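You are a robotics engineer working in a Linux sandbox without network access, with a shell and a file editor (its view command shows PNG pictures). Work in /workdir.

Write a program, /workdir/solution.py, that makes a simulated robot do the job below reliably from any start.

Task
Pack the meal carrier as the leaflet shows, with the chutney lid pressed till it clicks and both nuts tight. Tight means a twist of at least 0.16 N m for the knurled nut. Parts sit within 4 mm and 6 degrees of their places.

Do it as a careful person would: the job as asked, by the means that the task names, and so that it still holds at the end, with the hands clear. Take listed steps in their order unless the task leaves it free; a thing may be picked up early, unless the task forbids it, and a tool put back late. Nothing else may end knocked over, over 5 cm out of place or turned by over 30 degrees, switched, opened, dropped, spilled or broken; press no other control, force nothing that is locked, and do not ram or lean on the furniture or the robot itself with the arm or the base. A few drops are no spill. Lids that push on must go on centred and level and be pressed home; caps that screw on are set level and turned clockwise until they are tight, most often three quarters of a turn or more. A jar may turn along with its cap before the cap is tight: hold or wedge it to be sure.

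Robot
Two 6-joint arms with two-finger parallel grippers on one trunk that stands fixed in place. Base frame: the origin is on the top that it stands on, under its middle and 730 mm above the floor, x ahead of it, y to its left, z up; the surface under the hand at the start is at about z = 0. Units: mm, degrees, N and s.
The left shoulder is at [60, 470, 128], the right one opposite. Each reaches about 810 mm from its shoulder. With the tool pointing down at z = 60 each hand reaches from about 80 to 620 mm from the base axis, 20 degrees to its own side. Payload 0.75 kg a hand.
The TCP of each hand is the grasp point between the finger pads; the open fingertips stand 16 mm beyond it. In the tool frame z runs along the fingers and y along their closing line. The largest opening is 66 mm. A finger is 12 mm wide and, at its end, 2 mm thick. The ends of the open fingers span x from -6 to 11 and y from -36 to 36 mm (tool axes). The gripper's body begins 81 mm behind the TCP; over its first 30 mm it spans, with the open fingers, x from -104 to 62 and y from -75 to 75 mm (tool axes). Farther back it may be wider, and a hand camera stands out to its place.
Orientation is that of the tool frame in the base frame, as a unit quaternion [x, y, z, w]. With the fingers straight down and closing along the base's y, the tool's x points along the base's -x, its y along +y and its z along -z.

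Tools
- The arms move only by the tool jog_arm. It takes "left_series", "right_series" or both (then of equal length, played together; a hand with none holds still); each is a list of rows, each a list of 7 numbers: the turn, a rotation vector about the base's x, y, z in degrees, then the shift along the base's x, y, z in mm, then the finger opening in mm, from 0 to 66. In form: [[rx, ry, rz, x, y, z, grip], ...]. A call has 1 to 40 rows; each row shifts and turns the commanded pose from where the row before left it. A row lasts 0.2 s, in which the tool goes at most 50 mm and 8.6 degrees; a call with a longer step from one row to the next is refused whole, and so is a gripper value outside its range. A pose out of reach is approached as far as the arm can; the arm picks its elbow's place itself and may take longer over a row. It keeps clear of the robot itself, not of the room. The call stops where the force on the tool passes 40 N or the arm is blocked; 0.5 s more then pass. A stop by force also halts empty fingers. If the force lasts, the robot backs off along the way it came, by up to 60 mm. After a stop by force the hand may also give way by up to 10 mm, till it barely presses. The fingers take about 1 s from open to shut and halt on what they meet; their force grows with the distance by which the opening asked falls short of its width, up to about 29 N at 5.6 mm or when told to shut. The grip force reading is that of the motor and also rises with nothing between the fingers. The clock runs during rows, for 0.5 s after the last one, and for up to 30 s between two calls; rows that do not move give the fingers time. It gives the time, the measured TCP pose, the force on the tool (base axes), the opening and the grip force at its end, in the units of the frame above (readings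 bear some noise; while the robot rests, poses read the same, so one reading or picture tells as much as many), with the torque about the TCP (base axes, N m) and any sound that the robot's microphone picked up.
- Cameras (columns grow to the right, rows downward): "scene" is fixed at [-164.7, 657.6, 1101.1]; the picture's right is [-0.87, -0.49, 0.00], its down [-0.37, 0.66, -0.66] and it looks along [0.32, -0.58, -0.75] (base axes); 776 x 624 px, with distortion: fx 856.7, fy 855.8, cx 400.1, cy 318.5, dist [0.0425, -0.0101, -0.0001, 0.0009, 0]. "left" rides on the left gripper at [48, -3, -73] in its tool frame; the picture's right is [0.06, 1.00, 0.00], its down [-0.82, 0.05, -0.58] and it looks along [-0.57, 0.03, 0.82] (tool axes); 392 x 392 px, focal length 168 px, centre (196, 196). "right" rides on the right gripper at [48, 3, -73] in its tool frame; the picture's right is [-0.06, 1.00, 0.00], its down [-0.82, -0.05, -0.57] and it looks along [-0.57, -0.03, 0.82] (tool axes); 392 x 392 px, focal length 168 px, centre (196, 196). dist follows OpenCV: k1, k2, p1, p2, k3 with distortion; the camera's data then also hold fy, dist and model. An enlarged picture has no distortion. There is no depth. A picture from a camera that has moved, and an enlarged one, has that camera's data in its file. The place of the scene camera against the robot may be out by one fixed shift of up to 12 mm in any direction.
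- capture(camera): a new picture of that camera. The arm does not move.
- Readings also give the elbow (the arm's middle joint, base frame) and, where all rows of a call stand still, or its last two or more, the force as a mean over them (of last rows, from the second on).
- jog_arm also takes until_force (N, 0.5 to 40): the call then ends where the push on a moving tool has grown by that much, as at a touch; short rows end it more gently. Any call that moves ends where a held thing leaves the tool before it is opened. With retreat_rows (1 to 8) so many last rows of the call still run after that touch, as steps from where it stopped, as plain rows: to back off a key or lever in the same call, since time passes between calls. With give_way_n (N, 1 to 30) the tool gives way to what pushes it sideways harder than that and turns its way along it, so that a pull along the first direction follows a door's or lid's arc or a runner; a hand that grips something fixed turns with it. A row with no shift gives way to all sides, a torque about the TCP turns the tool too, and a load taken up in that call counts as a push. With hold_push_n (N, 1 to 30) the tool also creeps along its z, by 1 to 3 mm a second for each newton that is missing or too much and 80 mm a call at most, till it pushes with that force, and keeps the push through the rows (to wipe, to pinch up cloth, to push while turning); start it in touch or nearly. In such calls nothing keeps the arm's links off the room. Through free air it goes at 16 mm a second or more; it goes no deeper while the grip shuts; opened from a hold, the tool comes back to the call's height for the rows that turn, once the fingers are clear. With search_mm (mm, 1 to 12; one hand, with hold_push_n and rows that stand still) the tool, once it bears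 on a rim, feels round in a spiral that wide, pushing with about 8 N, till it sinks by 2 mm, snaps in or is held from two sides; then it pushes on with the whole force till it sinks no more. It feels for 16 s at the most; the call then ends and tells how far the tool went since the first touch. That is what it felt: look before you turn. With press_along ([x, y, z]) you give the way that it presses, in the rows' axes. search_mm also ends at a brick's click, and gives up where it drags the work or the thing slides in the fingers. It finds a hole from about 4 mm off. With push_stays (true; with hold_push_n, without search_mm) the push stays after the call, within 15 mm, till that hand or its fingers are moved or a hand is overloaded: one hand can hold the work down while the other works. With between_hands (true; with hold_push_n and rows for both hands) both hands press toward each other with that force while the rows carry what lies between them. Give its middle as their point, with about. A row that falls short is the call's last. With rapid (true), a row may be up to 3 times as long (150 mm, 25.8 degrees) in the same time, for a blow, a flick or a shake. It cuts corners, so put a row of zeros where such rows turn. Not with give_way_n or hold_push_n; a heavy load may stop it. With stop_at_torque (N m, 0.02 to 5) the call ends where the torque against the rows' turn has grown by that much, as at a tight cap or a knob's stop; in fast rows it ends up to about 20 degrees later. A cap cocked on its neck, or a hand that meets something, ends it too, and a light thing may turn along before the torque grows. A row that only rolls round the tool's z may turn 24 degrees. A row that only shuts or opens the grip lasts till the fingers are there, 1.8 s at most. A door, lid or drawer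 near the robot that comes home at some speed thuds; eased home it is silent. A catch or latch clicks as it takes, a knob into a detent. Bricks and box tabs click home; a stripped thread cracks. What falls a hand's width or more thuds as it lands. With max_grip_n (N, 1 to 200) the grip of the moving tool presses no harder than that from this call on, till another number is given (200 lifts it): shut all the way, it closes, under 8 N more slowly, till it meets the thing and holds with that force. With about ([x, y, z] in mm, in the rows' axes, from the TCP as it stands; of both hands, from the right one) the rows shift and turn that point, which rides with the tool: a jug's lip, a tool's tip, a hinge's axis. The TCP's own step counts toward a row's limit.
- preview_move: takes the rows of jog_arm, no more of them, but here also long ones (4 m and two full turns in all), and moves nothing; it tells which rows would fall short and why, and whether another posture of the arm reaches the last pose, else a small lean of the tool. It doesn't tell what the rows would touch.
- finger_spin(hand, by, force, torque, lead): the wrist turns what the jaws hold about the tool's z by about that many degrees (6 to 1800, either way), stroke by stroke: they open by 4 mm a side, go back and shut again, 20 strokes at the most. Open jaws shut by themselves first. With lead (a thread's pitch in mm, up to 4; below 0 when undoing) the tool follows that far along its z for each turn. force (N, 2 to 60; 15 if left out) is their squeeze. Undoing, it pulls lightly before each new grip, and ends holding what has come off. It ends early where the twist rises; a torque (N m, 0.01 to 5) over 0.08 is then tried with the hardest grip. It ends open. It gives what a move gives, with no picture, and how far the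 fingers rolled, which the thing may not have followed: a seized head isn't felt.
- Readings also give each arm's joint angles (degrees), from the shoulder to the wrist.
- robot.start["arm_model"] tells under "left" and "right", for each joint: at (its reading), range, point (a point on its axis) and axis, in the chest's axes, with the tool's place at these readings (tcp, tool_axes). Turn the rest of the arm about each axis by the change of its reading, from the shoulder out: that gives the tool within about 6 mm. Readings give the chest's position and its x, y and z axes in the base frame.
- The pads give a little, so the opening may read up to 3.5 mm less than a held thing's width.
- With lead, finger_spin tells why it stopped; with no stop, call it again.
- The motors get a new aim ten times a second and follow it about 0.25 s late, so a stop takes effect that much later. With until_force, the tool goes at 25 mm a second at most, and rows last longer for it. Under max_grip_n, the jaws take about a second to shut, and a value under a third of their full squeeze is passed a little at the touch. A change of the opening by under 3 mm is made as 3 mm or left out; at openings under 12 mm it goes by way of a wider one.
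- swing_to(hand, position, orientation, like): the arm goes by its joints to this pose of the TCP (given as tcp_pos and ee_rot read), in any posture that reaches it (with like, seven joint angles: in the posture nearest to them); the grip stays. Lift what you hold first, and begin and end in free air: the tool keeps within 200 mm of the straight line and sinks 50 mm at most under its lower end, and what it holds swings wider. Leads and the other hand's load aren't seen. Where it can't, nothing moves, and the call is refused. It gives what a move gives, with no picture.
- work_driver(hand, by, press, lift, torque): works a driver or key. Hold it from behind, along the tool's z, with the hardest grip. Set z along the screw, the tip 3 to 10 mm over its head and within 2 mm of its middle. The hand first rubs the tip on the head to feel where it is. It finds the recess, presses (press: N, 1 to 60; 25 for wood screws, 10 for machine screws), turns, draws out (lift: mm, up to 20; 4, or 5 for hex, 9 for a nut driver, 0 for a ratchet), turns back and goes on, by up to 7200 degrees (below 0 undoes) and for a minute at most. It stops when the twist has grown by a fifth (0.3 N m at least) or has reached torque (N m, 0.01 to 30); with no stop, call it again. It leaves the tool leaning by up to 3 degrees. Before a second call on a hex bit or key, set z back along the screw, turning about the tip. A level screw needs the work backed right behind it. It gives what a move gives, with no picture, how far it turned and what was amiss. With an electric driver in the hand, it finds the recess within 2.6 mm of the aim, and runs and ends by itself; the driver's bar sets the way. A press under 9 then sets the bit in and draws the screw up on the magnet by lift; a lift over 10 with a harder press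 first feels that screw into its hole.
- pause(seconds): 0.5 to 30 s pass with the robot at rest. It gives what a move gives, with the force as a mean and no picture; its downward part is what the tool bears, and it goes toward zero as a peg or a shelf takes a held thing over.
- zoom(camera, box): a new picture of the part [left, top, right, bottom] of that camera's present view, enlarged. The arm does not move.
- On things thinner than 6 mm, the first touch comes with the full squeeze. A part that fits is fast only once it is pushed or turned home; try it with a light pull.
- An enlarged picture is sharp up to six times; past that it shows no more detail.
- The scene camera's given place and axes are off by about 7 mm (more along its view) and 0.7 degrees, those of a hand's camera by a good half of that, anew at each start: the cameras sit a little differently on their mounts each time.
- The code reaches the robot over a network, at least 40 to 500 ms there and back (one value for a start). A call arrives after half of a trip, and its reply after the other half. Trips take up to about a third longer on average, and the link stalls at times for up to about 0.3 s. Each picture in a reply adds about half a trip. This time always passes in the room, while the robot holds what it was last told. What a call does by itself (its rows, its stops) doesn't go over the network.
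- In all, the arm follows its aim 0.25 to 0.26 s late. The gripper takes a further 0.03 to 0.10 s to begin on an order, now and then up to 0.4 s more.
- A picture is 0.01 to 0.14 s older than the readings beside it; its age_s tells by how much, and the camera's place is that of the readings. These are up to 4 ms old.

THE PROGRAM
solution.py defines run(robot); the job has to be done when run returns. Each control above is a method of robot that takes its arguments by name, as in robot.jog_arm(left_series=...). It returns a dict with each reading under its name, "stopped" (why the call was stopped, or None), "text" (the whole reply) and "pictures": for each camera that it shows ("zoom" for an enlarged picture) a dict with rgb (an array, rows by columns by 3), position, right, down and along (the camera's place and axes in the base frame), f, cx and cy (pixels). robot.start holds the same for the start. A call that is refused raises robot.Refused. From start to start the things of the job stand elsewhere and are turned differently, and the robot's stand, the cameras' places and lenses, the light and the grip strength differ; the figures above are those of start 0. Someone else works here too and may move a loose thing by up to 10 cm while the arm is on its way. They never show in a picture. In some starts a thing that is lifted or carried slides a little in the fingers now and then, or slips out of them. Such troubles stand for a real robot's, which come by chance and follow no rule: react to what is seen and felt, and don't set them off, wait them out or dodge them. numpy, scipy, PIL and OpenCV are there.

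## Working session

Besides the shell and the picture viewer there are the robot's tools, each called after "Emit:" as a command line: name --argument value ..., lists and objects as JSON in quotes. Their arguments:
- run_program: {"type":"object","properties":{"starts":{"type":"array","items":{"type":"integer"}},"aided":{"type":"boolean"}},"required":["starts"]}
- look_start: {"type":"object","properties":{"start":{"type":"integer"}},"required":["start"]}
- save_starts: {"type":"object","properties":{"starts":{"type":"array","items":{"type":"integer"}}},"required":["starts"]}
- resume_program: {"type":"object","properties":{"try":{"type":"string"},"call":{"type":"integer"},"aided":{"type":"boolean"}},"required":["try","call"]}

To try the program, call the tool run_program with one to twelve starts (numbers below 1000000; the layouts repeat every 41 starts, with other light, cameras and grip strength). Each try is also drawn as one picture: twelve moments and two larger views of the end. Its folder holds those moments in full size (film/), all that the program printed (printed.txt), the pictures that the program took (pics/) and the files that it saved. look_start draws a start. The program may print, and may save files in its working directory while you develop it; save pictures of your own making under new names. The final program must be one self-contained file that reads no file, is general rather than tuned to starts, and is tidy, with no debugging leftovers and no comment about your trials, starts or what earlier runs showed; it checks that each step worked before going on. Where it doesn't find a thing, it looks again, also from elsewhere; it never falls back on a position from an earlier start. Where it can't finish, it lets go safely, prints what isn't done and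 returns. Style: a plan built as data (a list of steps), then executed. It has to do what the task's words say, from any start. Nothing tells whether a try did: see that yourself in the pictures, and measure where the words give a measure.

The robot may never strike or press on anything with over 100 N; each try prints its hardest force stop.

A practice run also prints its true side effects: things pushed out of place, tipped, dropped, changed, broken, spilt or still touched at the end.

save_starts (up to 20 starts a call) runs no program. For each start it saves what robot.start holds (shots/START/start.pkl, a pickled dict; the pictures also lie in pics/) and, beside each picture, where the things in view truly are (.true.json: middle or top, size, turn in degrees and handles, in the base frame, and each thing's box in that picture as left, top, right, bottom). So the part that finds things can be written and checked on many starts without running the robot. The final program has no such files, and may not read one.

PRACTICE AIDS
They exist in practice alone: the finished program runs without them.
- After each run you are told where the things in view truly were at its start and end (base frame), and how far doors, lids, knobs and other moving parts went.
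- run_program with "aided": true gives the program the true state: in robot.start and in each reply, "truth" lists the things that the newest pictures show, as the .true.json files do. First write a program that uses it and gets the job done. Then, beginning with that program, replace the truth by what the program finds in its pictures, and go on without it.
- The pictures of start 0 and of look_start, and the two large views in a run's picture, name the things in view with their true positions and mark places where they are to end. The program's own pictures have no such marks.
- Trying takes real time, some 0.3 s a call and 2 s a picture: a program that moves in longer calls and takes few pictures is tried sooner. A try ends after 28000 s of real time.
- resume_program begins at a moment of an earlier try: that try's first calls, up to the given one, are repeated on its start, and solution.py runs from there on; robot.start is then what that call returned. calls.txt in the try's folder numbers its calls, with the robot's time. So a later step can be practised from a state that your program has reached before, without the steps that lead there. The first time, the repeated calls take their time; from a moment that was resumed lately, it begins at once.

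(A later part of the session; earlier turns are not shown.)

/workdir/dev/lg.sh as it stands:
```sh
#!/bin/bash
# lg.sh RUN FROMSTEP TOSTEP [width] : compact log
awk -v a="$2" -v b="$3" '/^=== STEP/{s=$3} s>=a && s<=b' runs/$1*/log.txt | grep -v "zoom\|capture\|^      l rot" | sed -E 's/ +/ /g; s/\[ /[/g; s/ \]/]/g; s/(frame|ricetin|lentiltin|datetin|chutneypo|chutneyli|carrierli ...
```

View /workdir/runs/017_start11/film.png

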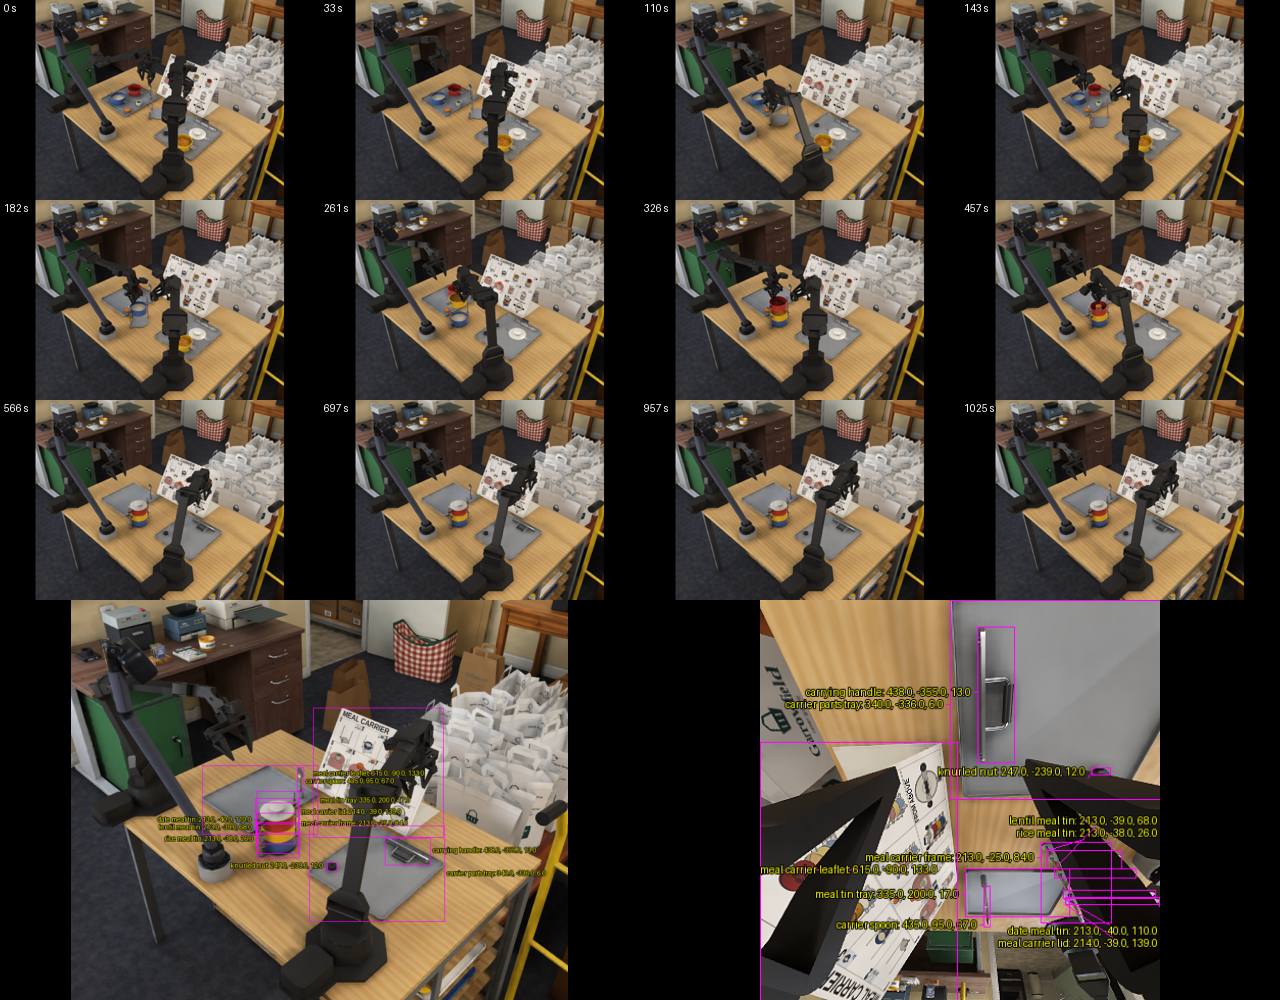

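```bash
cd /workdir && for f in runs/017_start*/log.txt runs/015_start2/log.txt runs/012_start0/log.txt; do grep -B2 "STOP stopped.*left the tool" $f | grep "#" | sed -E "s/ +/ /g; s/\{[^}]*\}//; s/F \[[^]]*\]//" | cut -c1-100 | sed "s|^|${f:5:11} |"; done; echo; dev/lg.sh 017_start7 7 7 200 | grep -v "^ #" | sed -n 8,60p
```

```text
017_start1/  #101 t=208 jog r 2  [288.2, -372.6, 48.8]  w 3.4 22.0 [0.03, -0.16, 0.04]
017_start1/  #102 t=210 jog r 8 [288.9, -372.1, 84.9]  w 3.4 22.3 
017_start1/  #103 t=212 jog r 29 [291.1, -371.6, 168.0]  w 0.0 17.2 STOP stopped in row 6 (right hand): the held
017_start10  #105 t=242 jog r 2  [281.7, -372.7, 47.8]  w 3.2 31.4 [0.03, 0.19, 0.01]
017_start10  #106 t=244 jog r 8 [283.3, -372.2, 80.9]  w 0.0 20.8 STOP stopped in row 5 (right hand): the held t
017_start11  #103 t=226 jog r 2  [297.3, -371.6, 50.8]  w 3.2 32.5 [-0.13, 0.2, 0.01]
017_start11  #104 t=228 jog r 8 [297.7, -371.4, 86.6]  w 0.0 23.9 STOP stopped in row 6 (right hand): the held t
017_start11  #304 t=549 jog r 2  [474.1, -352.1, 49.5]  w 12.8 32.7 [0.02, -0.08, 0.0]
017_start11  #305 t=551 jog r 8 [473.7, -351.8, 85.2]  w 12.8 32.9 
017_start11  #306 t=553 jog r 36 [476.5, -350.1, 174.7]  w 0.0 25.6 STOP stopped in row 6 (right hand): the held
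017_start2/  #506 t=837 jog r 8 [227.9, -42.4, 183.6]  w 0.0 20.1 STOP stopped in row 8 (right hand): the held t
015_start2/  #147 t=266 jog l 2  [450.6, 251.0, 45.9]  w 3.2 26.0 [-0.08, -0.15, 0.03]
015_start2/  #148 t=268 jog l 8 [452.1, 249.5, 80.7]  w 0.0 19.7 STOP stopped in row 6 (left hand): the held thi
012_start0/  #28 t=70 jog r 2  [284.6, -73.3, 35.9]  w 18.1 29.1 [0.1, 0.1, 0.05]
012_start0/  #29 t=74 jog r 26 [248.6, -21.3, 59.1]  w 0.0 21.7 STOP stopped in row 10 (right hand): the held th

watch chutney lid [-2.3 4.1 171.3] tilt [-2.1 2.1] yaw 89.8 | r:fr.83/443 r:ri.88/254 r:le.92/278 r:da.88/594 r:pot.97/127 r:cap.83/76 l:fr.80/123 l:ri.69/20 l:le.78/80 l:da.78/489 l:pot.94/134 l:cap.
 truth [-2. 4.4 170.] tilt 2 yaw 8.0
reach 4 calls within 0.6 miss [-0.2 0.3 0.4 1.1] lean 0.4
watch chutney lid [-1.6 -0.2 122.5] tilt [0.4 0.8] yaw 90.5 | r:fr.85/479 r:ri.86/278 r:le.93/298 r:da.87/619 r:pot.92/86 r:cap.93/77 l:fr.55/83 l:ri.80/54 l:le.86/103 l:da.80/458 l:pot.93/75 l:cap.77
 truth [-1. 0.4 123.] tilt 0 yaw 8.0
reach 7 calls within 0.6 miss [-0. -0.2 0.4 2.3] lean 0.9
watch chutney lid [-2.1 0.5 121.9] tilt [0.8 0.3] yaw 90.1 | r:fr.88/481 r:ri.87/279 r:le.92/300 r:da.89/618 r:pot.90/85 r:cap.92/75 l:fr.55/71 l:ri.86/44 l:le.82/85 l:da.78/463 l:pot.90/78 l:cap.76/7
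 truth [-2. 1.4 122.] tilt 1 yaw 8.0
reach 7 calls within 0.6 miss [0.4 -0.1 1. -0.3] lean 1.3
watch chutney lid [-1.8 1.4 124.6] tilt [1.4 -0.3] yaw 89.7 | r:fr.90/481 r:ri.89/278 r:le.93/300 r:da.90/618 r:pot.87/88 r:cap.94/77 l:fr.60/67 l:ri.81/39 l:le.84/71 l:da.79/458 l:pot.95/84 l:cap.77/
 truth [-1. 2.4 124.] tilt 2 yaw 7.0
reach 3 calls within 0.6 miss [0.1 0.2 0.4 -0.6] lean 1.6
watch chutney lid [-1.8 0.8 125.] tilt [1.4 -0.1] yaw 89.9 | r:fr.88/481 r:ri.87/279 r:le.93/300 r:da.89/617 r:pot.90/90 r:cap.94/73 l:fr.62/73 l:ri.78/42 l:le.82/75 l:da.79/458 l:pot.93/82 l:cap.77/7
 truth [-1. 1.4 125.] tilt 2 yaw 8.0
reach 7 calls within 0.6 miss [-0.1 0.2 0.5 0.8] lean 1.9
watch chutney lid [-1.5 0.9 123.5] tilt [2.1 -0.2] yaw 90.0 | r:fr.88/481 r:ri.87/278 r:le.93/300 r:da.90/617 r:pot.89/87 r:cap.90/76 l:fr.65/76 l:ri.87/42 l:le.88/75 l:da.78/460 l:pot.94/81 l:cap.72/
 truth [-1. 1.4 123.] tilt 2 yaw 8.0
reach 5 calls within 0.6 miss [0.1 0. -0.4 -2.2] lean 0.9
watch chutney lid [-1.5 0.8 126.9] tilt [0.7 -0.8] yaw 89.9 | r:fr.89/481 r:ri.88/278 r:le.93/300 r:da.89/619 r:pot.93/94 r:cap.93/76 l:fr.55/77 l:ri.85/41 l:le.84/76 l:da.81/461 l:pot.92/84 l:cap.86/
 truth [-1. 1.4 127.] tilt 2 yaw 8.0
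TROUBLE Trouble('the chutney lid could not be lined up')
RECOVER
=== STEP 7 put on chutney lid from call 288 cpu 86 wall 873 rss 263
watch chutney lid [-0.2 1.1 184.3] tilt [0.4 -0.3] yaw 90.0 | r:fr.89/427 r:ri.89/242 r:le.91/263 r:da.89/568 r:pot.96/122 r:cap.84/70 l:fr.59/137 l:ri.82/36 l:le.78/74 l:da.80/509 l:pot.95/137 l:cap.
 truth [0. 1.4 184.] tilt 1 yaw 8.0
reach 4 calls within 0.6 miss [-0.2 -0.1 -0.3 -2.4] lean 0.8
watch chutney lid [-2.3 -0.5 126.2] tilt [0.6 0.1] yaw 90.2 | r:fr.90/480 r:ri.87/280 r:le.93/298 r:da.89/622 r:pot.94/95 r:cap.93/77 l:fr.55/81 l:ri.85/47 l:le.84/93 l:da.80/457 l:pot.91/81 l:cap.78/
 truth [-2. 0.4 126.] tilt 1 yaw 8.0
reach 4 calls within 0.6 miss [0.1 0.5 0.2 -2.8] lean 0.8
watch chutney lid [-1.3 1. 127.2] tilt [0.7 -0.5] yaw 90.0 | r:fr.91/481 r:ri.88/278 r:le.94/299 r:da.88/619 r:pot.90/94 r:cap.95/75 l:fr.61/71 l:ri.81/38 l:le.83/73 l:da.79/460 l:pot.93/84 l:cap.94/7
 truth [-1. 1.4 127.] tilt 1 yaw 8.0
reach 6 calls within 0.6 miss [-0. 0.2 0.5 -3.] lean 1.4
watch chutney lid [-1.9 0.9 127.3] tilt [1.5 -0.3] yaw 89.9 | r:fr.88/481 r:ri.88/280 r:le.93/300 r:da.89/619 r:pot.93/94 r:cap.93/75 l:fr.64/74 l:ri.79/39 l:le.87/75 l:da.81/461 l:pot.92/84 l:cap.79/
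 truth [-1. 1.4 127.] tilt 2 yaw 8.0
reach 4 calls within 0.6 miss [-0.3 0.4 -0.1 -2.3] lean 1.2
watch chutney lid [-1.4 0.3 126.8] tilt [0.9 -0.5] yaw 90.2 | r:fr.89/481 r:ri.89/279 r:le.92/300 r:da.90/619 r:pot.93/94 r:cap.93/77 l:fr.62/86 l:ri.82/45 l:le.84/79 l:da.79/458 l:pot.91/82 l:cap.79/
 truth [-1. 0.4 126.] tilt 2 yaw 8.0
reach 3 calls within 0.6 miss [0.1 0.6 -0.1 -2.3] lean 1.7
watch chutney lid [-1.6 0.4 126.6] tilt [1.7 -0.6] yaw 89.9 | r:fr.88/481 r:ri.87/278 r:le.93/300 r:da.89/619 r:pot.92/94 r:cap.93/77 l:fr.68/81 l:ri.80/43 l:le.84/73 l:da.82/461 l:pot.89/83 l:cap.84/
 truth [-1. 1.4 126.] tilt 2 yaw 8.0
reach 6 calls within 0.6 miss [-0.3 -0.1 -0.1 -4.6] lean 0.8
watch chutney lid [-2.1 0.9 129.4] tilt [0.6 -0.6] yaw 90.3 | r:fr.88/481 r:ri.88/279 r:le.92/300 r:da.89/621 r:pot.92/98 r:cap.92/75 l:fr.64/75 l:ri.80/38 l:le.80/72 l:da.80/452 l:pot.91/83 l:cap.86/
 truth [-2. 1.4 129.] tilt 1 yaw 8.0
TROUBLE Trouble('the chutney lid could not be lined up')
RECOVER
=== STEP 7 put on chutney lid from call 332 cpu 95 wall 969 rss 263
watch chutney lid [-0.3 1.5 185.7] tilt [-0.2 -0.3] yaw 90.0 | r:fr.90/424 r:ri.91/242 r:le.92/263 r:da.89/567 r:pot.97/121 r:cap.85/69 l:fr.62/134 l:ri.80/35 l:le.80/74 l:da.80/500 l:pot.90/136 l:cap
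 truth [0. 1.4 185.] tilt 1 yaw 8.0
reach 8 calls within 0.6 miss [0.3 0.2 -0. -4.] lean 0.8
watch chutney lid [-1.9 -0.1 127.7] tilt [0.8 -0.4] yaw 89.7 | r:fr.89/481 r:ri.88/280 r:le.94/299 r:da.89/622 r:pot.93/98 r:cap.91/77 l:fr.57/81 l:ri.85/43 l:le.82/92 l:da.81/453 l:pot.94/81 l:cap.78
 truth [-1. 0.4 128.] tilt 1 yaw 8.0
reach 5 calls within 0.6 miss [-0.1 -0.3 0.2 -4.4] lean 1.2
watch chutney lid [-2.4 0.7 128.7] tilt [1.1 -0.6] yaw 90.0 | r:fr.89/481 r:ri.88/278 r:le.92/300 r:da.88/622 r:pot.94/97 r:cap.92/74 l:fr.62/76 l:ri.77/41 l:le.84/78 l:da.81/455 l:pot.89/82 l:cap.84/
```

```bash
cd /workdir; wc -l src/*.py; ls runs | tail -20
```

```text
   12 src/00_head.py
  139 src/10_geometry.py
   83 src/20_parts.py
  310 src/30_vision.py
  103 src/35_detect.py
  255 src/40_arm.py
   80 src/50_plan.py
  441 src/60_job.py
 1423 total
014_start5
014_start6
014_start9
015_start0
015_start14
015_start2
015_start3
015_start6
016_start14
016_start2
016_start6
017_start1
017_start10
017_start11
017_start12
017_start2
017_start4
017_start5
017_start7
017_start8
```

```bash
cd /workdir; cat src/00_head.py src/10_geometry.py src/20_parts.py
```

```text
"""Packs the meal carrier: three tins, chutney pot and lid, carrier lid, handle, two nuts and the spoon."""

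import copy
from contextlib import suppress
from typing import NamedTuple

import cv2
import numpy as np
from scipy.ndimage import gaussian_filter1d
from scipy.optimize import least_squares
from scipy.spatial.transform import Rotation

# ---------------------------------------------------------------- geometry

X, Y, Z = np.eye(3)
inv = np.linalg.inv
norm = np.linalg.norm


def pose(rotation=np.eye(3), place=(0, 0, 0)):
    T = np.eye(4)
    T[:3, :3], T[:3, 3] = rotation, place
    return T


def shift(x=0.0, y=0.0, z=0.0):
    return pose(place=(x, y, z))


def turn(axis, degrees):
    axis = np.asarray(axis, float)
    return pose(Rotation.from_rotvec(axis / norm(axis) * np.radians(degrees)).as_matrix())


def upright(place, yaw):
    return shift(*place) @ turn(Z, yaw)


def apply(T, points):
    return np.asarray(points, float) @ T[:3, :3].T + T[:3, 3]


def twist(vector, origin):
    """The motion that turns by vector[:3] (radians) about origin and shifts by vector[3:]."""
    R = Rotation.from_rotvec(vector[:3]).as_matrix()
    return pose(R, origin - R @ origin + vector[3:])


def difference(goal, now):
    """The turn (radians) and the shift of the origin that lead from one pose to another."""
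    return np.r_[Rotation.from_matrix(goal[:3, :3] @ now[:3, :3].T).as_rotvec(), goal[:3, 3] - now[:3, 3]]


def blend(a, b, share):
    return twist(share * difference(b, a), a[:3, 3]) @ a


def yaw_of(T):
    return np.degrees(np.arctan2(T[1, 0], T[0, 0]))


def tilt_of(T):
    return np.degrees(np.arccos(np.clip(T[2, 2], -1, 1)))


def wrap(degrees, period=360):
    return (degrees + period / 2) % period - period / 2


class Prism:
    """An upright solid: a disc or ring at a, or a bar from a to b, between two heights."""

    def __init__(self, a, radius, low, high, b=None, bore=0, holes=(), square=False, rims=(1, 1), drawn=True,
                 place=np.eye(4)):
        self.a = np.array(a, float)
        span = np.zeros(2) if b is None else np.array(b, float) - self.a
        self.length = norm(span)
        self.along = span / self.length if self.length else np.array([1.0, 0.0])
        self.across = np.array([-self.along[1], self.along[0]])
        self.radius, self.low, self.high, self.bore = radius, low, high, bore
        self.holes, self.square, self.rims, self.drawn = holes, square, rims, drawn
        self.place, self.unplace = place, inv(place)

    def edges(self, eye, step):
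        """Points on the edges and outlines seen from eye, each with its tangent and outward normal."""
        eye, found = apply(self.unplace, eye), [np.zeros((0, 9))]

        def arc(centre, radius, z, start, sweep, outward=1):
            n = int(max(5 * sweep / np.pi, sweep * radius / step))
            t = start + (np.arange(n) + 0.5) / n * sweep
            out = np.c_[np.cos(t), np.sin(t), 0 * t]
            found.append(np.c_[np.r_[centre, z] + radius * out, np.cross(Z, out), outward * out])

        def line(p, q, out):
            n = max(2, int(norm(q - p) / step))
            t = (np.arange(n)[:, None] + 0.5) / n
            found.append(np.c_[p + t * (q - p), np.tile(np.r_[(q - p) / norm(q - p), out, 0], (n, 1))])

        b, side = self.a + self.length * self.along, self.radius * self.across
        heading = np.arctan2(self.along[1], self.along[0])
        for z in [z for z, rim in zip((self.low, self.high), self.rims) if rim and self.drawn]:
            for sign, end in ((1, b), (-1, self.a)):
                if self.length:
                    line(np.r_[self.a + sign * side, z], np.r_[b + sign * side, z], sign * self.across)
                if self.square:
                    line(np.r_[end + side, z], np.r_[end - side, z], sign * self.along)
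                else:
                    arc(end, self.radius, z, heading - sign * np.pi / 2, np.pi)
            for centre, radius in [*self.holes, *([(self.a, self.bore)] if self.bore else [])]:
                arc(centre, radius, z, 0, 2 * np.pi, -1)
        sight = eye[:2] - self.a
        if self.drawn and not self.length and norm(sight) > self.radius:
            for sign in (1, -1):
                t = np.arctan2(sight[1], sight[0]) + sign * np.arccos(self.radius / norm(sight))
                out = np.array([np.cos(t), np.sin(t)])
                foot = self.a + self.radius * out
                line(np.r_[foot, self.low], np.r_[foot, self.high], out)
        found, R = np.vstack(found), self.place[:3, :3]
        return np.c_[apply(self.place, found[:, :3]), found[:, 3:6] @ R.T, found[:, 6:] @ R.T]

    def covers(self, xy, margin=0.0):
        u, w = (xy - self.a) @ self.along, (xy - self.a) @ self.across
        if self.square:
            return (abs(w) < self.radius - margin) & (u > margin) & (u < self.length - margin)
        r = np.hypot(w, u - np.clip(u, 0, self.length))
        inside = (r < self.radius - margin) & ((r > self.bore + margin) | (self.bore == 0))
        for centre, radius in self.holes:
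            inside &= norm(xy - centre, axis=-1) > radius + margin
        return inside

    def contains(self, points):
        p = apply(self.unplace, points)
        return self.covers(p[:, :2]) & (p[:, 2] > self.low - 0.01) & (p[:, 2] < self.high + 0.01)

    def hides(self, points, eye, margin=0.15):
        p = apply(self.unplace, points)
        ray = apply(self.unplace, eye) - p
        rise = np.where(abs(ray[:, 2]) < 1e-9, 1e-9, ray[:, 2])
        cuts = np.clip([(self.low + margin - p[:, 2]) / rise, (self.high - margin - p[:, 2]) / rise], 0, 1)
        enter, leave = cuts.min(0), cuts.max(0)
        start, run = p[:, :2] + enter[:, None] * ray[:, :2], (leave - enter)[:, None] * ray[:, :2]
        if self.length:
            hit = self.covers(start + np.linspace(0, 1, 7)[:, None, None] * run, margin).any(0)
        else:
            k = np.clip(((self.a - start) * run).sum(1) / np.maximum((run * run).sum(1), 1e-9), 0, 1)
            nearest = norm(start + k[:, None] * run - self.a, axis=1)
            farthest = np.maximum(norm(start - self.a, axis=1), norm(start + run - self.a, axis=1))
            hit = (nearest < self.radius - margin) & ((farthest > self.bore + margin) | (self.bore == 0))
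        return hit & (leave > enter)


# ---------------------------------------------------------------- the parts
# Each part has its origin under its middle and its x axis along the line of the two rods.

SPAN, ROD_TOP, PLATE, TUBE_TOP = 72.0, 168.0, 5.0, 45.0
TIN_RADIUS, TIN_HEIGHT, EAR = 52.5, 42.0, 30.0
CAP_TOP, TRAY_FLOOR = 14.1, 4.0
MIDDLE = (0, 0)
RODS = ((-SPAN, 0), (SPAN, 0))
TUBE = (0, -72.0)
BOWL = shift(z=105) @ turn(X, -90) @ np.diag([1, 22 / 15, 1, 1])


def ears(low, root):
    return [Prism((np.sign(rod[0]) * root, 0), 11, low, low + 3, b=rod, holes=[(rod, 4.45)]) for rod in RODS]


def tin(filling):
    return [Prism(MIDDLE, TIN_RADIUS, 2.5, TIN_HEIGHT, bore=48.9), *ears(EAR, 60.6),
            Prism(MIDDLE, 50, 0, filling, drawn=False)]


SHAPES = {
    "frame": [Prism(MIDDLE, 55.8, 0, PLATE), Prism(RODS[0], 11, 0, PLATE, b=RODS[1]),
              Prism(MIDDLE, 11, 0, PLATE, b=(0, -83), square=True), Prism(TUBE, 8.5, PLATE, TUBE_TOP, bore=6.6),
              *[Prism(rod, 3, PLATE, ROD_TOP - 0.5, rims=(0, 1)) for rod in RODS]],
    "rice tin": tin(25),
    "lentil tin": tin(25),
    "date tin": tin(3) + [Prism(MIDDLE, 22.5, 3, 14.5, bore=19.5, rims=(0, 1))],
    "chutney pot": [Prism(MIDDLE, 18.5, 2.3, 26, bore=15.85), Prism(MIDDLE, 17, 0, 19, drawn=False)],
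    "chutney lid": [Prism(MIDDLE, 18, 5, CAP_TOP), Prism(MIDDLE, 14, 0, 5, drawn=False)],
    "carrier lid": [Prism(MIDDLE, 51.9, 0, 3), Prism(MIDDLE, 22, 3, 14.9), *ears(0, 45)],
    "handle": [Prism(RODS[0], 11, 0, 5, b=RODS[1], holes=[(rod, 4.5) for rod in RODS]),
               Prism(MIDDLE, 6.9, -24, 24, place=shift(z=40) @ turn(Y, 90)),
               *[Prism((x, 0), 2.9, 5, 32, rims=(0, 0)) for x in (-31.2, 31.2)]],
    "nut": [Prism(MIDDLE, 13.65, 4, 15, bore=3.25), Prism(MIDDLE, 7.2, 0, 4, drawn=False)],
    "spoon": [Prism(MIDDLE, 4, 3, 84, rims=(1, 0)), Prism(MIDDLE, 15, -2.7, -1.4, place=BOWL),
              Prism(MIDDLE, 8.4, 2.4, 2.6, rims=(0, 1), place=BOWL)],
    "spoon stand": [Prism(MIDDLE, 9, 0, 30, bore=4.8)],
}


class Part:
    def __init__(self, name, place=None):
        self.name, self.kind, self.pose = name, "nut" if name.endswith("nut") else name, place
        self.shapes = SHAPES[self.kind]

    def at(self, place):
        twin = copy.copy(self)
        twin.pose = place
        return twin

    def edges(self, eye, step):
        """The part's edge points and tangents in the base frame, less those inside the part itself."""
        found = np.vstack([shape.edges(apply(inv(self.pose), eye), step) for shape in self.shapes])
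        for shape in self.shapes:
            found = found[~shape.contains(found[:, :3] + 0.6 * found[:, 6:])]
        return apply(self.pose, found[:, :3]), found[:, 3:6] @ self.pose[:3, :3].T

    def outline(self):
        """Points all over the part."""
        return self.edges(apply(self.pose, (300, 0, 300)), 6)[0]

    def hides(self, points, eye):
        back = inv(self.pose)
        points, eye = apply(back, points), apply(back, eye)
        return np.any([shape.hides(points, eye) for shape in self.shapes], axis=0)

    def covers(self, points, margin):
        """Which points lie under or over the part, or within margin of that."""
        return np.any([shape.covers(apply(inv(self.pose), points)[:, :2], -margin) for shape in self.shapes], axis=0)


def merged(parts):
    """Parts in the carrier's frame, as one."""
    whole = Part("frame")
    whole.shapes = []
    for part in parts:
        for shape in map(copy.copy, part.shapes):
            shape.place, shape.unplace = part.pose @ shape.place, inv(part.pose @ shape.place)
            whole.shapes.append(shape)
    return whole
```

```bash
cd /workdir; cat src/30_vision.py
```

```text
# ---------------------------------------------------------------- fitting the parts' edges to pictures

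class View:
    """A picture and the place of its camera (x right, y down, z along its view)."""

    def __init__(self, picture, place, angles=None):
        self.rgb, self.pose, self.angles = picture["rgb"], place, angles
        self.focal, self.centre = picture["f"], np.array([picture["cx"], picture["cy"]])
        self.size = np.array(self.rgb.shape[1::-1])
        self.image = 16 * np.sqrt(self.rgb.astype(np.float32) + 4)
        self.clear = np.ones(self.rgb.shape[:2], np.uint8)
        self.maps = {}
        self.gx, self.gy = self.slopes(0.8)
        self.grain = max(1.0, float(np.percentile(np.sqrt((self.gx ** 2 + self.gy ** 2).sum(2)), 30)))

    def slopes(self, blur):
        smooth = cv2.GaussianBlur(self.image, (0, 0), blur)
        return [cv2.Sobel(smooth, -1, *order, ksize=1) / 2 for order in ((1, 0), (0, 1))]

    @property
    def eye(self):
        return self.pose[:3, 3]

    def project(self, points):
        local = apply(inv(self.pose), points)
        return local[..., :2] / np.maximum(local[..., 2:], 1.0) * self.focal + self.centre, local[..., 2]

    def shows(self, pixels, border=3):
        inside = ((pixels > border) & (pixels < self.size - border)).all(-1)
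        at = np.clip(pixels, 0, self.size - 1).astype(int)
        return inside & (self.clear[at[..., 1], at[..., 0]] > 0)

    def edge_map(self, blur):
        """Sharp edges (not soft shadows), thinned, as (cos, sin) of twice their direction, spread by blur pixels."""
        if 0 not in self.maps:
            xx, yy, xy = (self.gx ** 2).sum(2), (self.gy ** 2).sum(2), (self.gx * self.gy).sum(2)
            slope, double = np.hypot(xx - yy, 2 * xy) ** 0.5, np.arctan2(2 * xy, xx - yy)
            v, u = np.indices(slope.shape, np.float32)
            du, dv = np.cos(double / 2), np.sin(double / 2)
            crest = np.all([slope >= cv2.remap(slope, u + s * du, v + s * dv, cv2.INTER_LINEAR) for s in (1, -1)], 0)
            power = np.maximum(slope - norm(np.dstack(self.slopes(3.5)), axis=2), 0) ** 2
            weight = crest * self.clear * power / (power + (2.5 * self.grain) ** 2)
            self.maps[0] = np.dstack([weight * np.cos(double), weight * np.sin(double)]).astype(np.float32)
        if blur not in self.maps:
            spread = cv2.GaussianBlur(self.maps[0], (0, 0), blur) * np.float32(2.5 * blur)
            self.maps[blur] = spread / np.maximum(1, norm(spread, axis=2, keepdims=True))
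        return self.maps[blur]

    def edge_score(self, pixels, normals, blur):
        """How well each row of pixels lies on edges that have these normals, summed over the row."""
        double = np.c_[normals[:, 0] ** 2 - normals[:, 1] ** 2, 2 * normals[:, 0] * normals[:, 1]]
        found = cv2.remap(self.edge_map(blur), np.float32(pixels - 0.5), None, cv2.INTER_LINEAR)
        return found.reshape(len(pixels), -1) @ double.astype(np.float32).ravel()

    def nearest_edges(self, pixels, normals, reach):
        """For each pixel, the offset along its normal to the likeliest edge, and that edge's weight."""
        steps = np.arange(-2 * reach - 2.5, 2 * reach + 2.6, 0.5)
        line = pixels[:, None] + steps[None, :, None] * normals[:, None] - 0.5
        tangents = normals[:, None, ::-1] * [-1, 1]
        profile = np.mean([cv2.remap(self.image, (line + k * tangents).astype(np.float32), None, cv2.INTER_LINEAR,
                                     borderMode=cv2.BORDER_REPLICATE) for k in (-1.2, 0, 1.2)], axis=0)
        slope = 2 * norm(gaussian_filter1d(profile, 1.1, axis=1, order=1), axis=2)
        before, here, after = slope[:, 2:-4], slope[:, 3:-3], slope[:, 4:-2]
        strength = here ** 2 / (here ** 2 + (3 * self.grain) ** 2) * ((here >= before) & (here > after))
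        best = (strength * np.sqrt(here) * np.exp(-0.5 * (steps[3:-3] / reach) ** 2)).argmax(1)
        pick = np.arange(len(best)), best
        bend = np.minimum(before[pick] - 2 * here[pick] + after[pick], -1e-6)
        return steps[3:-3][best] + np.clip(0.25 * (before[pick] - after[pick]) / bend, -0.3, 0.3), strength[pick]


class Freedom:
    """A way in which some parts or views may be off together: turns about origin and shifts, with their spread."""

    def __init__(self, bodies, origin, degrees=0.0, mm=0.0):
        spread = np.r_[np.radians(np.broadcast_to(degrees, 3)), np.broadcast_to(mm, 3)]
        self.bodies, self.origin = list(bodies), np.array(origin, float)
        self.basis = np.diag(spread)[:, spread > 0]

    def times(self, factor):
        wider = copy.copy(self)
        wider.basis = factor * self.basis
        return wider


def sliding(bodies, degrees, mm):
    """The freedom of things that stand on the table."""
    return Freedom(bodies, bodies[0].pose[:3, 3], (0, 0, degrees), (mm, mm, 0))


class Fit:
    """Moves parts and views within their freedoms until the parts' edges lie on those in the pictures."""

    def __init__(self, views, parts, freedoms, screens=()):
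        self.views, self.parts, self.freedoms, self.screens = views, parts, freedoms, [*parts, *screens]
        ends = np.cumsum([f.basis.shape[1] for f in freedoms])
        self.slices = [slice(end - f.basis.shape[1], end) for f, end in zip(freedoms, ends)]
        self.first = {body: body.pose for f in freedoms for body in f.bodies}
        self.sighted, self.sights = dict(self.first), {}
        self.state = np.zeros(ends[-1])
        self.information = np.eye(ends[-1])
        self.support, self.count = {}, {}

    def place(self, state):
        self.state = state
        for body, first in self.first.items():
            body.pose = first
        for freedom, part in zip(self.freedoms, self.slices):
            motion = twist(freedom.basis @ state[part], freedom.origin)
            for body in freedom.bodies:
                body.pose = motion @ body.pose

    def visible(self, spacing):
        """Per view and part: the edge points and tangents that it shows, in the part's frame."""
        if any(norm(difference(body.pose, old) * [100, 100, 100, 1, 1, 1]) > 3 for body, old in self.sighted.items()):
            self.sighted, self.sights = {body: body.pose for body in self.first}, {}
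        if spacing not in self.sights:
            self.sights[spacing] = []
            for view in self.views:
                found = [part.edges(view.eye, spacing * norm(part.pose[:3, 3] + 15 * Z - view.eye) / view.focal)
                         for part in self.parts]
                points, tangents = (np.vstack(each) for each in zip(*found))
                owner = np.repeat(np.arange(len(found)), [len(each[0]) for each in found])
                pixels, depth = view.project(points)
                length = norm(view.project(points + 0.01 * tangents)[0] - pixels, axis=1) * depth / (0.01 * view.focal)
                thinned = np.diff(np.cumsum(np.clip(1.6 * length, 0, 1)) // 1, prepend=0) > 0
                keep = view.shows(pixels) & (depth > 15) & (length > 0.2) & thinned
                for screen in self.screens:
                    keep[keep] = ~screen.hides(points[keep], view.eye)
                for index, part in enumerate(self.parts):
                    own = keep & (owner == index)
                    if own.sum() >= 4:
                        local = apply(inv(part.pose), points[own]), tangents[own] @ part.pose[:3, :3]
                        self.sights[spacing].append((view, part, *local))
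        return self.sights[spacing]

    def samples(self, spacing=3.0):
        """Per view and part: its visible edge pixels, their normals, and how the state moves them."""
        for view, part, points, tangents in self.visible(spacing):
            points = apply(part.pose, points)
            pixels, depth = view.project(points)
            rays = (pixels - view.centre) / view.focal
            by_point = (view.pose[:3, :2].T - rays[:, :, None] * view.pose[:3, 2]) * (view.focal / depth)[:, None, None]
            ahead = np.einsum("nij,nj->ni", by_point, tangents @ part.pose[:3, :3].T)
            by_state = np.zeros((len(points), 2, len(self.state)))
            for freedom, columns in zip(self.freedoms, self.slices):
                sign = (part in freedom.bodies) - (view in freedom.bodies)
                if sign:
                    by_twist = np.concatenate([np.cross((points - freedom.origin)[:, None], by_point), by_point], 2)
                    by_state[:, :, columns] = sign * by_twist @ freedom.basis
            yield view, part, pixels, ahead[:, ::-1] * [-1, 1] / norm(ahead, axis=1)[:, None], by_state

    def solve(self, rounds=3):
        """The best of several searches, and of the first guess, each one refined."""
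        def merit():
            return self.quality() - 0.003 * self.state @ self.state, self.state

        found = [self.refine() and merit()]
        for seed in range(rounds):
            self.place(max(found, key=lambda entry: entry[0])[1] if seed % 2 else 0 * self.state)
            found.append(self.search(seed).refine() and merit())
        self.place(max(found, key=lambda entry: entry[0])[1])
        return self.refine((1.0, 0.8))

    def search(self, seed=0, tries=2500):
        """Tries many states, narrowing in on the best; for errors beyond the reach of refine."""
        rng = np.random.default_rng(seed)
        samples = [sample for sample in self.samples(5.0) if sample[4].any()]
        if not samples:
            return self
        moves = np.vstack([s[4].reshape(-1, len(self.state)) for s in samples])
        gains, axes = np.linalg.eigh(moves.T @ moves / len(moves) * 2)
        gains = np.sqrt(np.maximum(gains, 1e-9))
        blurs = [b for b in (12, 8, 5, 3, 2, 1.3, 1) if b < max(gains.max() / 3, 2.1)]
        states = rng.normal(size=(tries, len(gains))) * 1.2 * np.minimum(1, gains / blurs[0]) @ axes.T
        states[0] = 0
        for blur in blurs:
            score = -1.0 * ((states + self.state) ** 2).sum(1)
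            for view, _, pixels, normals, by_state in samples:
                moved = np.float32(states) @ np.float32(by_state).reshape(-1, len(gains)).T
                score += view.edge_score(np.float32(pixels) + moved.reshape(tries, -1, 2), normals, blur)
            ranked = states[np.argsort(-score)[:tries // 3]]
            spots, free, best = ranked @ axes * gains, np.ones(len(ranked), bool), []
            while len(best) < 40 and free.any():
                best.append(ranked[free.argmax()])
                free &= norm(spots - spots[free.argmax()], axis=1) > 1.2 * blur
            parents = np.r_[np.arange(len(best)), (len(best) * rng.random(tries - len(best)) ** 2).astype(int)]
            jitter = rng.normal(size=states.shape) * np.minimum(0.5, 0.7 * blur / gains) @ axes.T
            jitter[:len(best)] = 0
            states = np.array(best)[parents] + jitter
        self.place(self.state + best[0])
        return self

    def refine(self, reaches=(2.0, 1.5, 1.0, 1.0, 0.8)):
        for reach in reaches:
            self.information, pull = np.eye(len(self.state)), -self.state
            self.support, self.count = {}, {}
            for view, part, pixels, normals, by_state in self.samples():
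                offset, weight = view.nearest_edges(pixels, normals, reach)
                self.support[view, part] = float(np.mean((abs(offset) < 1) * weight))
                self.count[view, part] = len(offset)
                weight = weight / (1 + (offset / (0.7 * reach)) ** 2) ** 2 / reach ** 2
                slope = np.einsum("ni,nik->nk", normals, by_state)
                self.information = self.information + slope.T @ (weight[:, None] * slope)
                pull = pull + slope.T @ (weight * offset)
            self.place(self.state + np.linalg.solve(self.information, pull))
        return self

    def quality(self, part=None, view=None):
        """The share of the visible edges that were found in the pictures."""
        keys = [key for key in self.count if view in (None, key[0]) and part in (None, key[1])]
        return sum(self.support[key] * self.count[key] for key in keys) / (sum(self.count[key] for key in keys) + 3)


def fitted(views, parts, freedoms, screens=()):
    """A solved fit; where it is poor, one with three times the freedom if that is clearly better."""
    fit = Fit(views, parts, freedoms, screens).solve()
    if fit.quality() < 0.65:
        wide = Fit(views, parts, [freedom.times(3) for freedom in freedoms], screens).solve()
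        if wide.quality() > fit.quality() + 0.08:
            return wide
        fit.place(fit.state)
    return fit


def measure(across, own, stack, part, pads, leeway):
    """Fits two hands' views to the carrier's stack, and the part to both; pads is where the own hand holds it."""
    held = pads is not None
    watcher = Freedom([across], 100 * Z, (0.3, 0.3, 1), (3, 3, 2))
    worker = Freedom([own, part] if held else [own], 100 * Z, (0.3, 0.3, 1), (3, 3, 2))
    loose = Freedom([part], pads if held else part.pose[:3, 3], leeway, leeway)
    views, parts = [across, own], [*stack, part]
    fitted([across], stack, [watcher], [part])
    if held:
        Fit([own], [part], [loose.times(0.6)], stack).solve()
    for _ in range(2):
        fitted(views if held else [own], parts if held else stack, [worker], [] if held else [part])
        fitted(views, [part], [loose], stack)
        play = [sliding([each], 0.3, 0.4) for each in stack[1:]]
        fit = Fit(views, parts, [watcher, worker, loose, *play]).refine()
        if fit.quality(part, across) > 0.6:
            break
    for each in stack[1:]:
        if 0.15 < fit.quality(each) < 0.5:
            Fit(views, [each], [sliding([each], 0.7, 1.2)], [other for other in parts if other is not each]).solve(1)
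    return fit


def camera_pose(picture):
    axes = np.c_[picture["right"], picture["down"], picture["along"]]
    return pose(Rotation.from_matrix(axes).as_matrix(), picture["position"])


class Fingers:
    """The straight outlines of a hand's two fingers, as its own camera sees them (tool frame)."""

    TIP = ((8.4, -0.35, 16), (-1.2, -0.35, 16))
    INNER = ((-1.2, -0.35, 16), (-17.8, 4.2, -30))
    OUTER = ((8.4, 1.2, 16), (18.1, 20.0, -30))

    def __init__(self, opening, place=np.eye(4)):
        self.opening, self.pose = opening, place

    def spread(self, points, side):
        return (np.array(points, float) + [0, self.opening / 2, 0]) * [1, side, 1]

    def edges(self, eye=None, step=None):
        lines = [(self.spread(line, side), count) for side in (1, -1)
                 for line, count in ((self.TIP, 8), (self.INNER, 25), (self.OUTER, 25))]
        points = np.vstack([a + np.linspace(0.1, 0.9, n)[:, None] * (b - a) for (a, b), n in lines])
        tangents = np.vstack([np.tile((b - a) / norm(b - a), (n, 1)) for (a, b), n in lines])
        return apply(self.pose, points), tangents @ self.pose[:3, :3].T

    def hides(self, points, eye):
        return np.zeros(len(points), bool)

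    def mask(self, view):
        """Marks the pixels that the fingers cover in the hand's own picture."""
        blade = [*self.TIP, (8.4, 1.2, 16), (-27, 6, -75), (-27, 28, -75), (18.1, 20, -30), (22, 28, -48)]
        knuckle = [(15, 2, -25), (18, 20, -30), (29, 3, -44), (29, 27, -44), (25, 3, -60), (25, 27, -60), (-25, 6, -75)]
        for side in (1, -1):
            for corners in (blade, knuckle):
                pixels = view.project(apply(self.pose, self.spread(corners, side)))[0]
                hull = cv2.convexHull(np.clip(pixels, -20000, 20000).astype(np.int32))
                cv2.fillConvexPoly(view.clear, hull, 0)
        view.clear = cv2.erode(view.clear, np.ones((7, 7), np.uint8))


def find_mount(picture, nominal, opening):
    """Where a hand's camera truly sits on the tool, from its dark fingers against the lighter room."""
    view, fingers = View(picture, nominal), Fingers(opening)
    points, tangents = fingers.edges()
    pixels = view.project(points)[0]
    normals = (view.project(points + 0.01 * tangents)[0] - pixels)[:, ::-1] * [-1, 1]
    normals /= norm(normals, axis=1)[:, None]
    for side, rows in zip((1, -1), np.split(np.arange(len(points)), 2)):
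        inside = view.project(fingers.spread([(2, 6, -5)], side))[0]
        normals[rows] *= np.sign(((pixels[rows] - inside) * normals[rows]).sum(1))[:, None]
    light = np.log(cv2.GaussianBlur(picture["rgb"].max(2).astype(np.float32), (0, 0), 1) + 8)
    best = np.zeros(3)
    for step, reach in ((1.5, 12), (0.4, 5)):
        offsets = best + step * (np.indices([2 * reach + 1] * 3).reshape(3, -1).T - reach)
        moved = view.project(points - offsets[:, None])[0]
        outer, inner = (cv2.remap(light, (moved + k * normals).astype(np.float32), None, cv2.INTER_LINEAR,
                                  borderMode=cv2.BORDER_REPLICATE) for k in (2 + step, -2 - step))
        best = offsets[np.clip(outer - inner, -1, 1).sum(1).argmax()]
    view.pose = shift(*best) @ nominal
    fit = Fit([view], [fingers], [Freedom([view], view.eye, 0.25, 5)]).refine()
    return view.pose, fit.quality()
```

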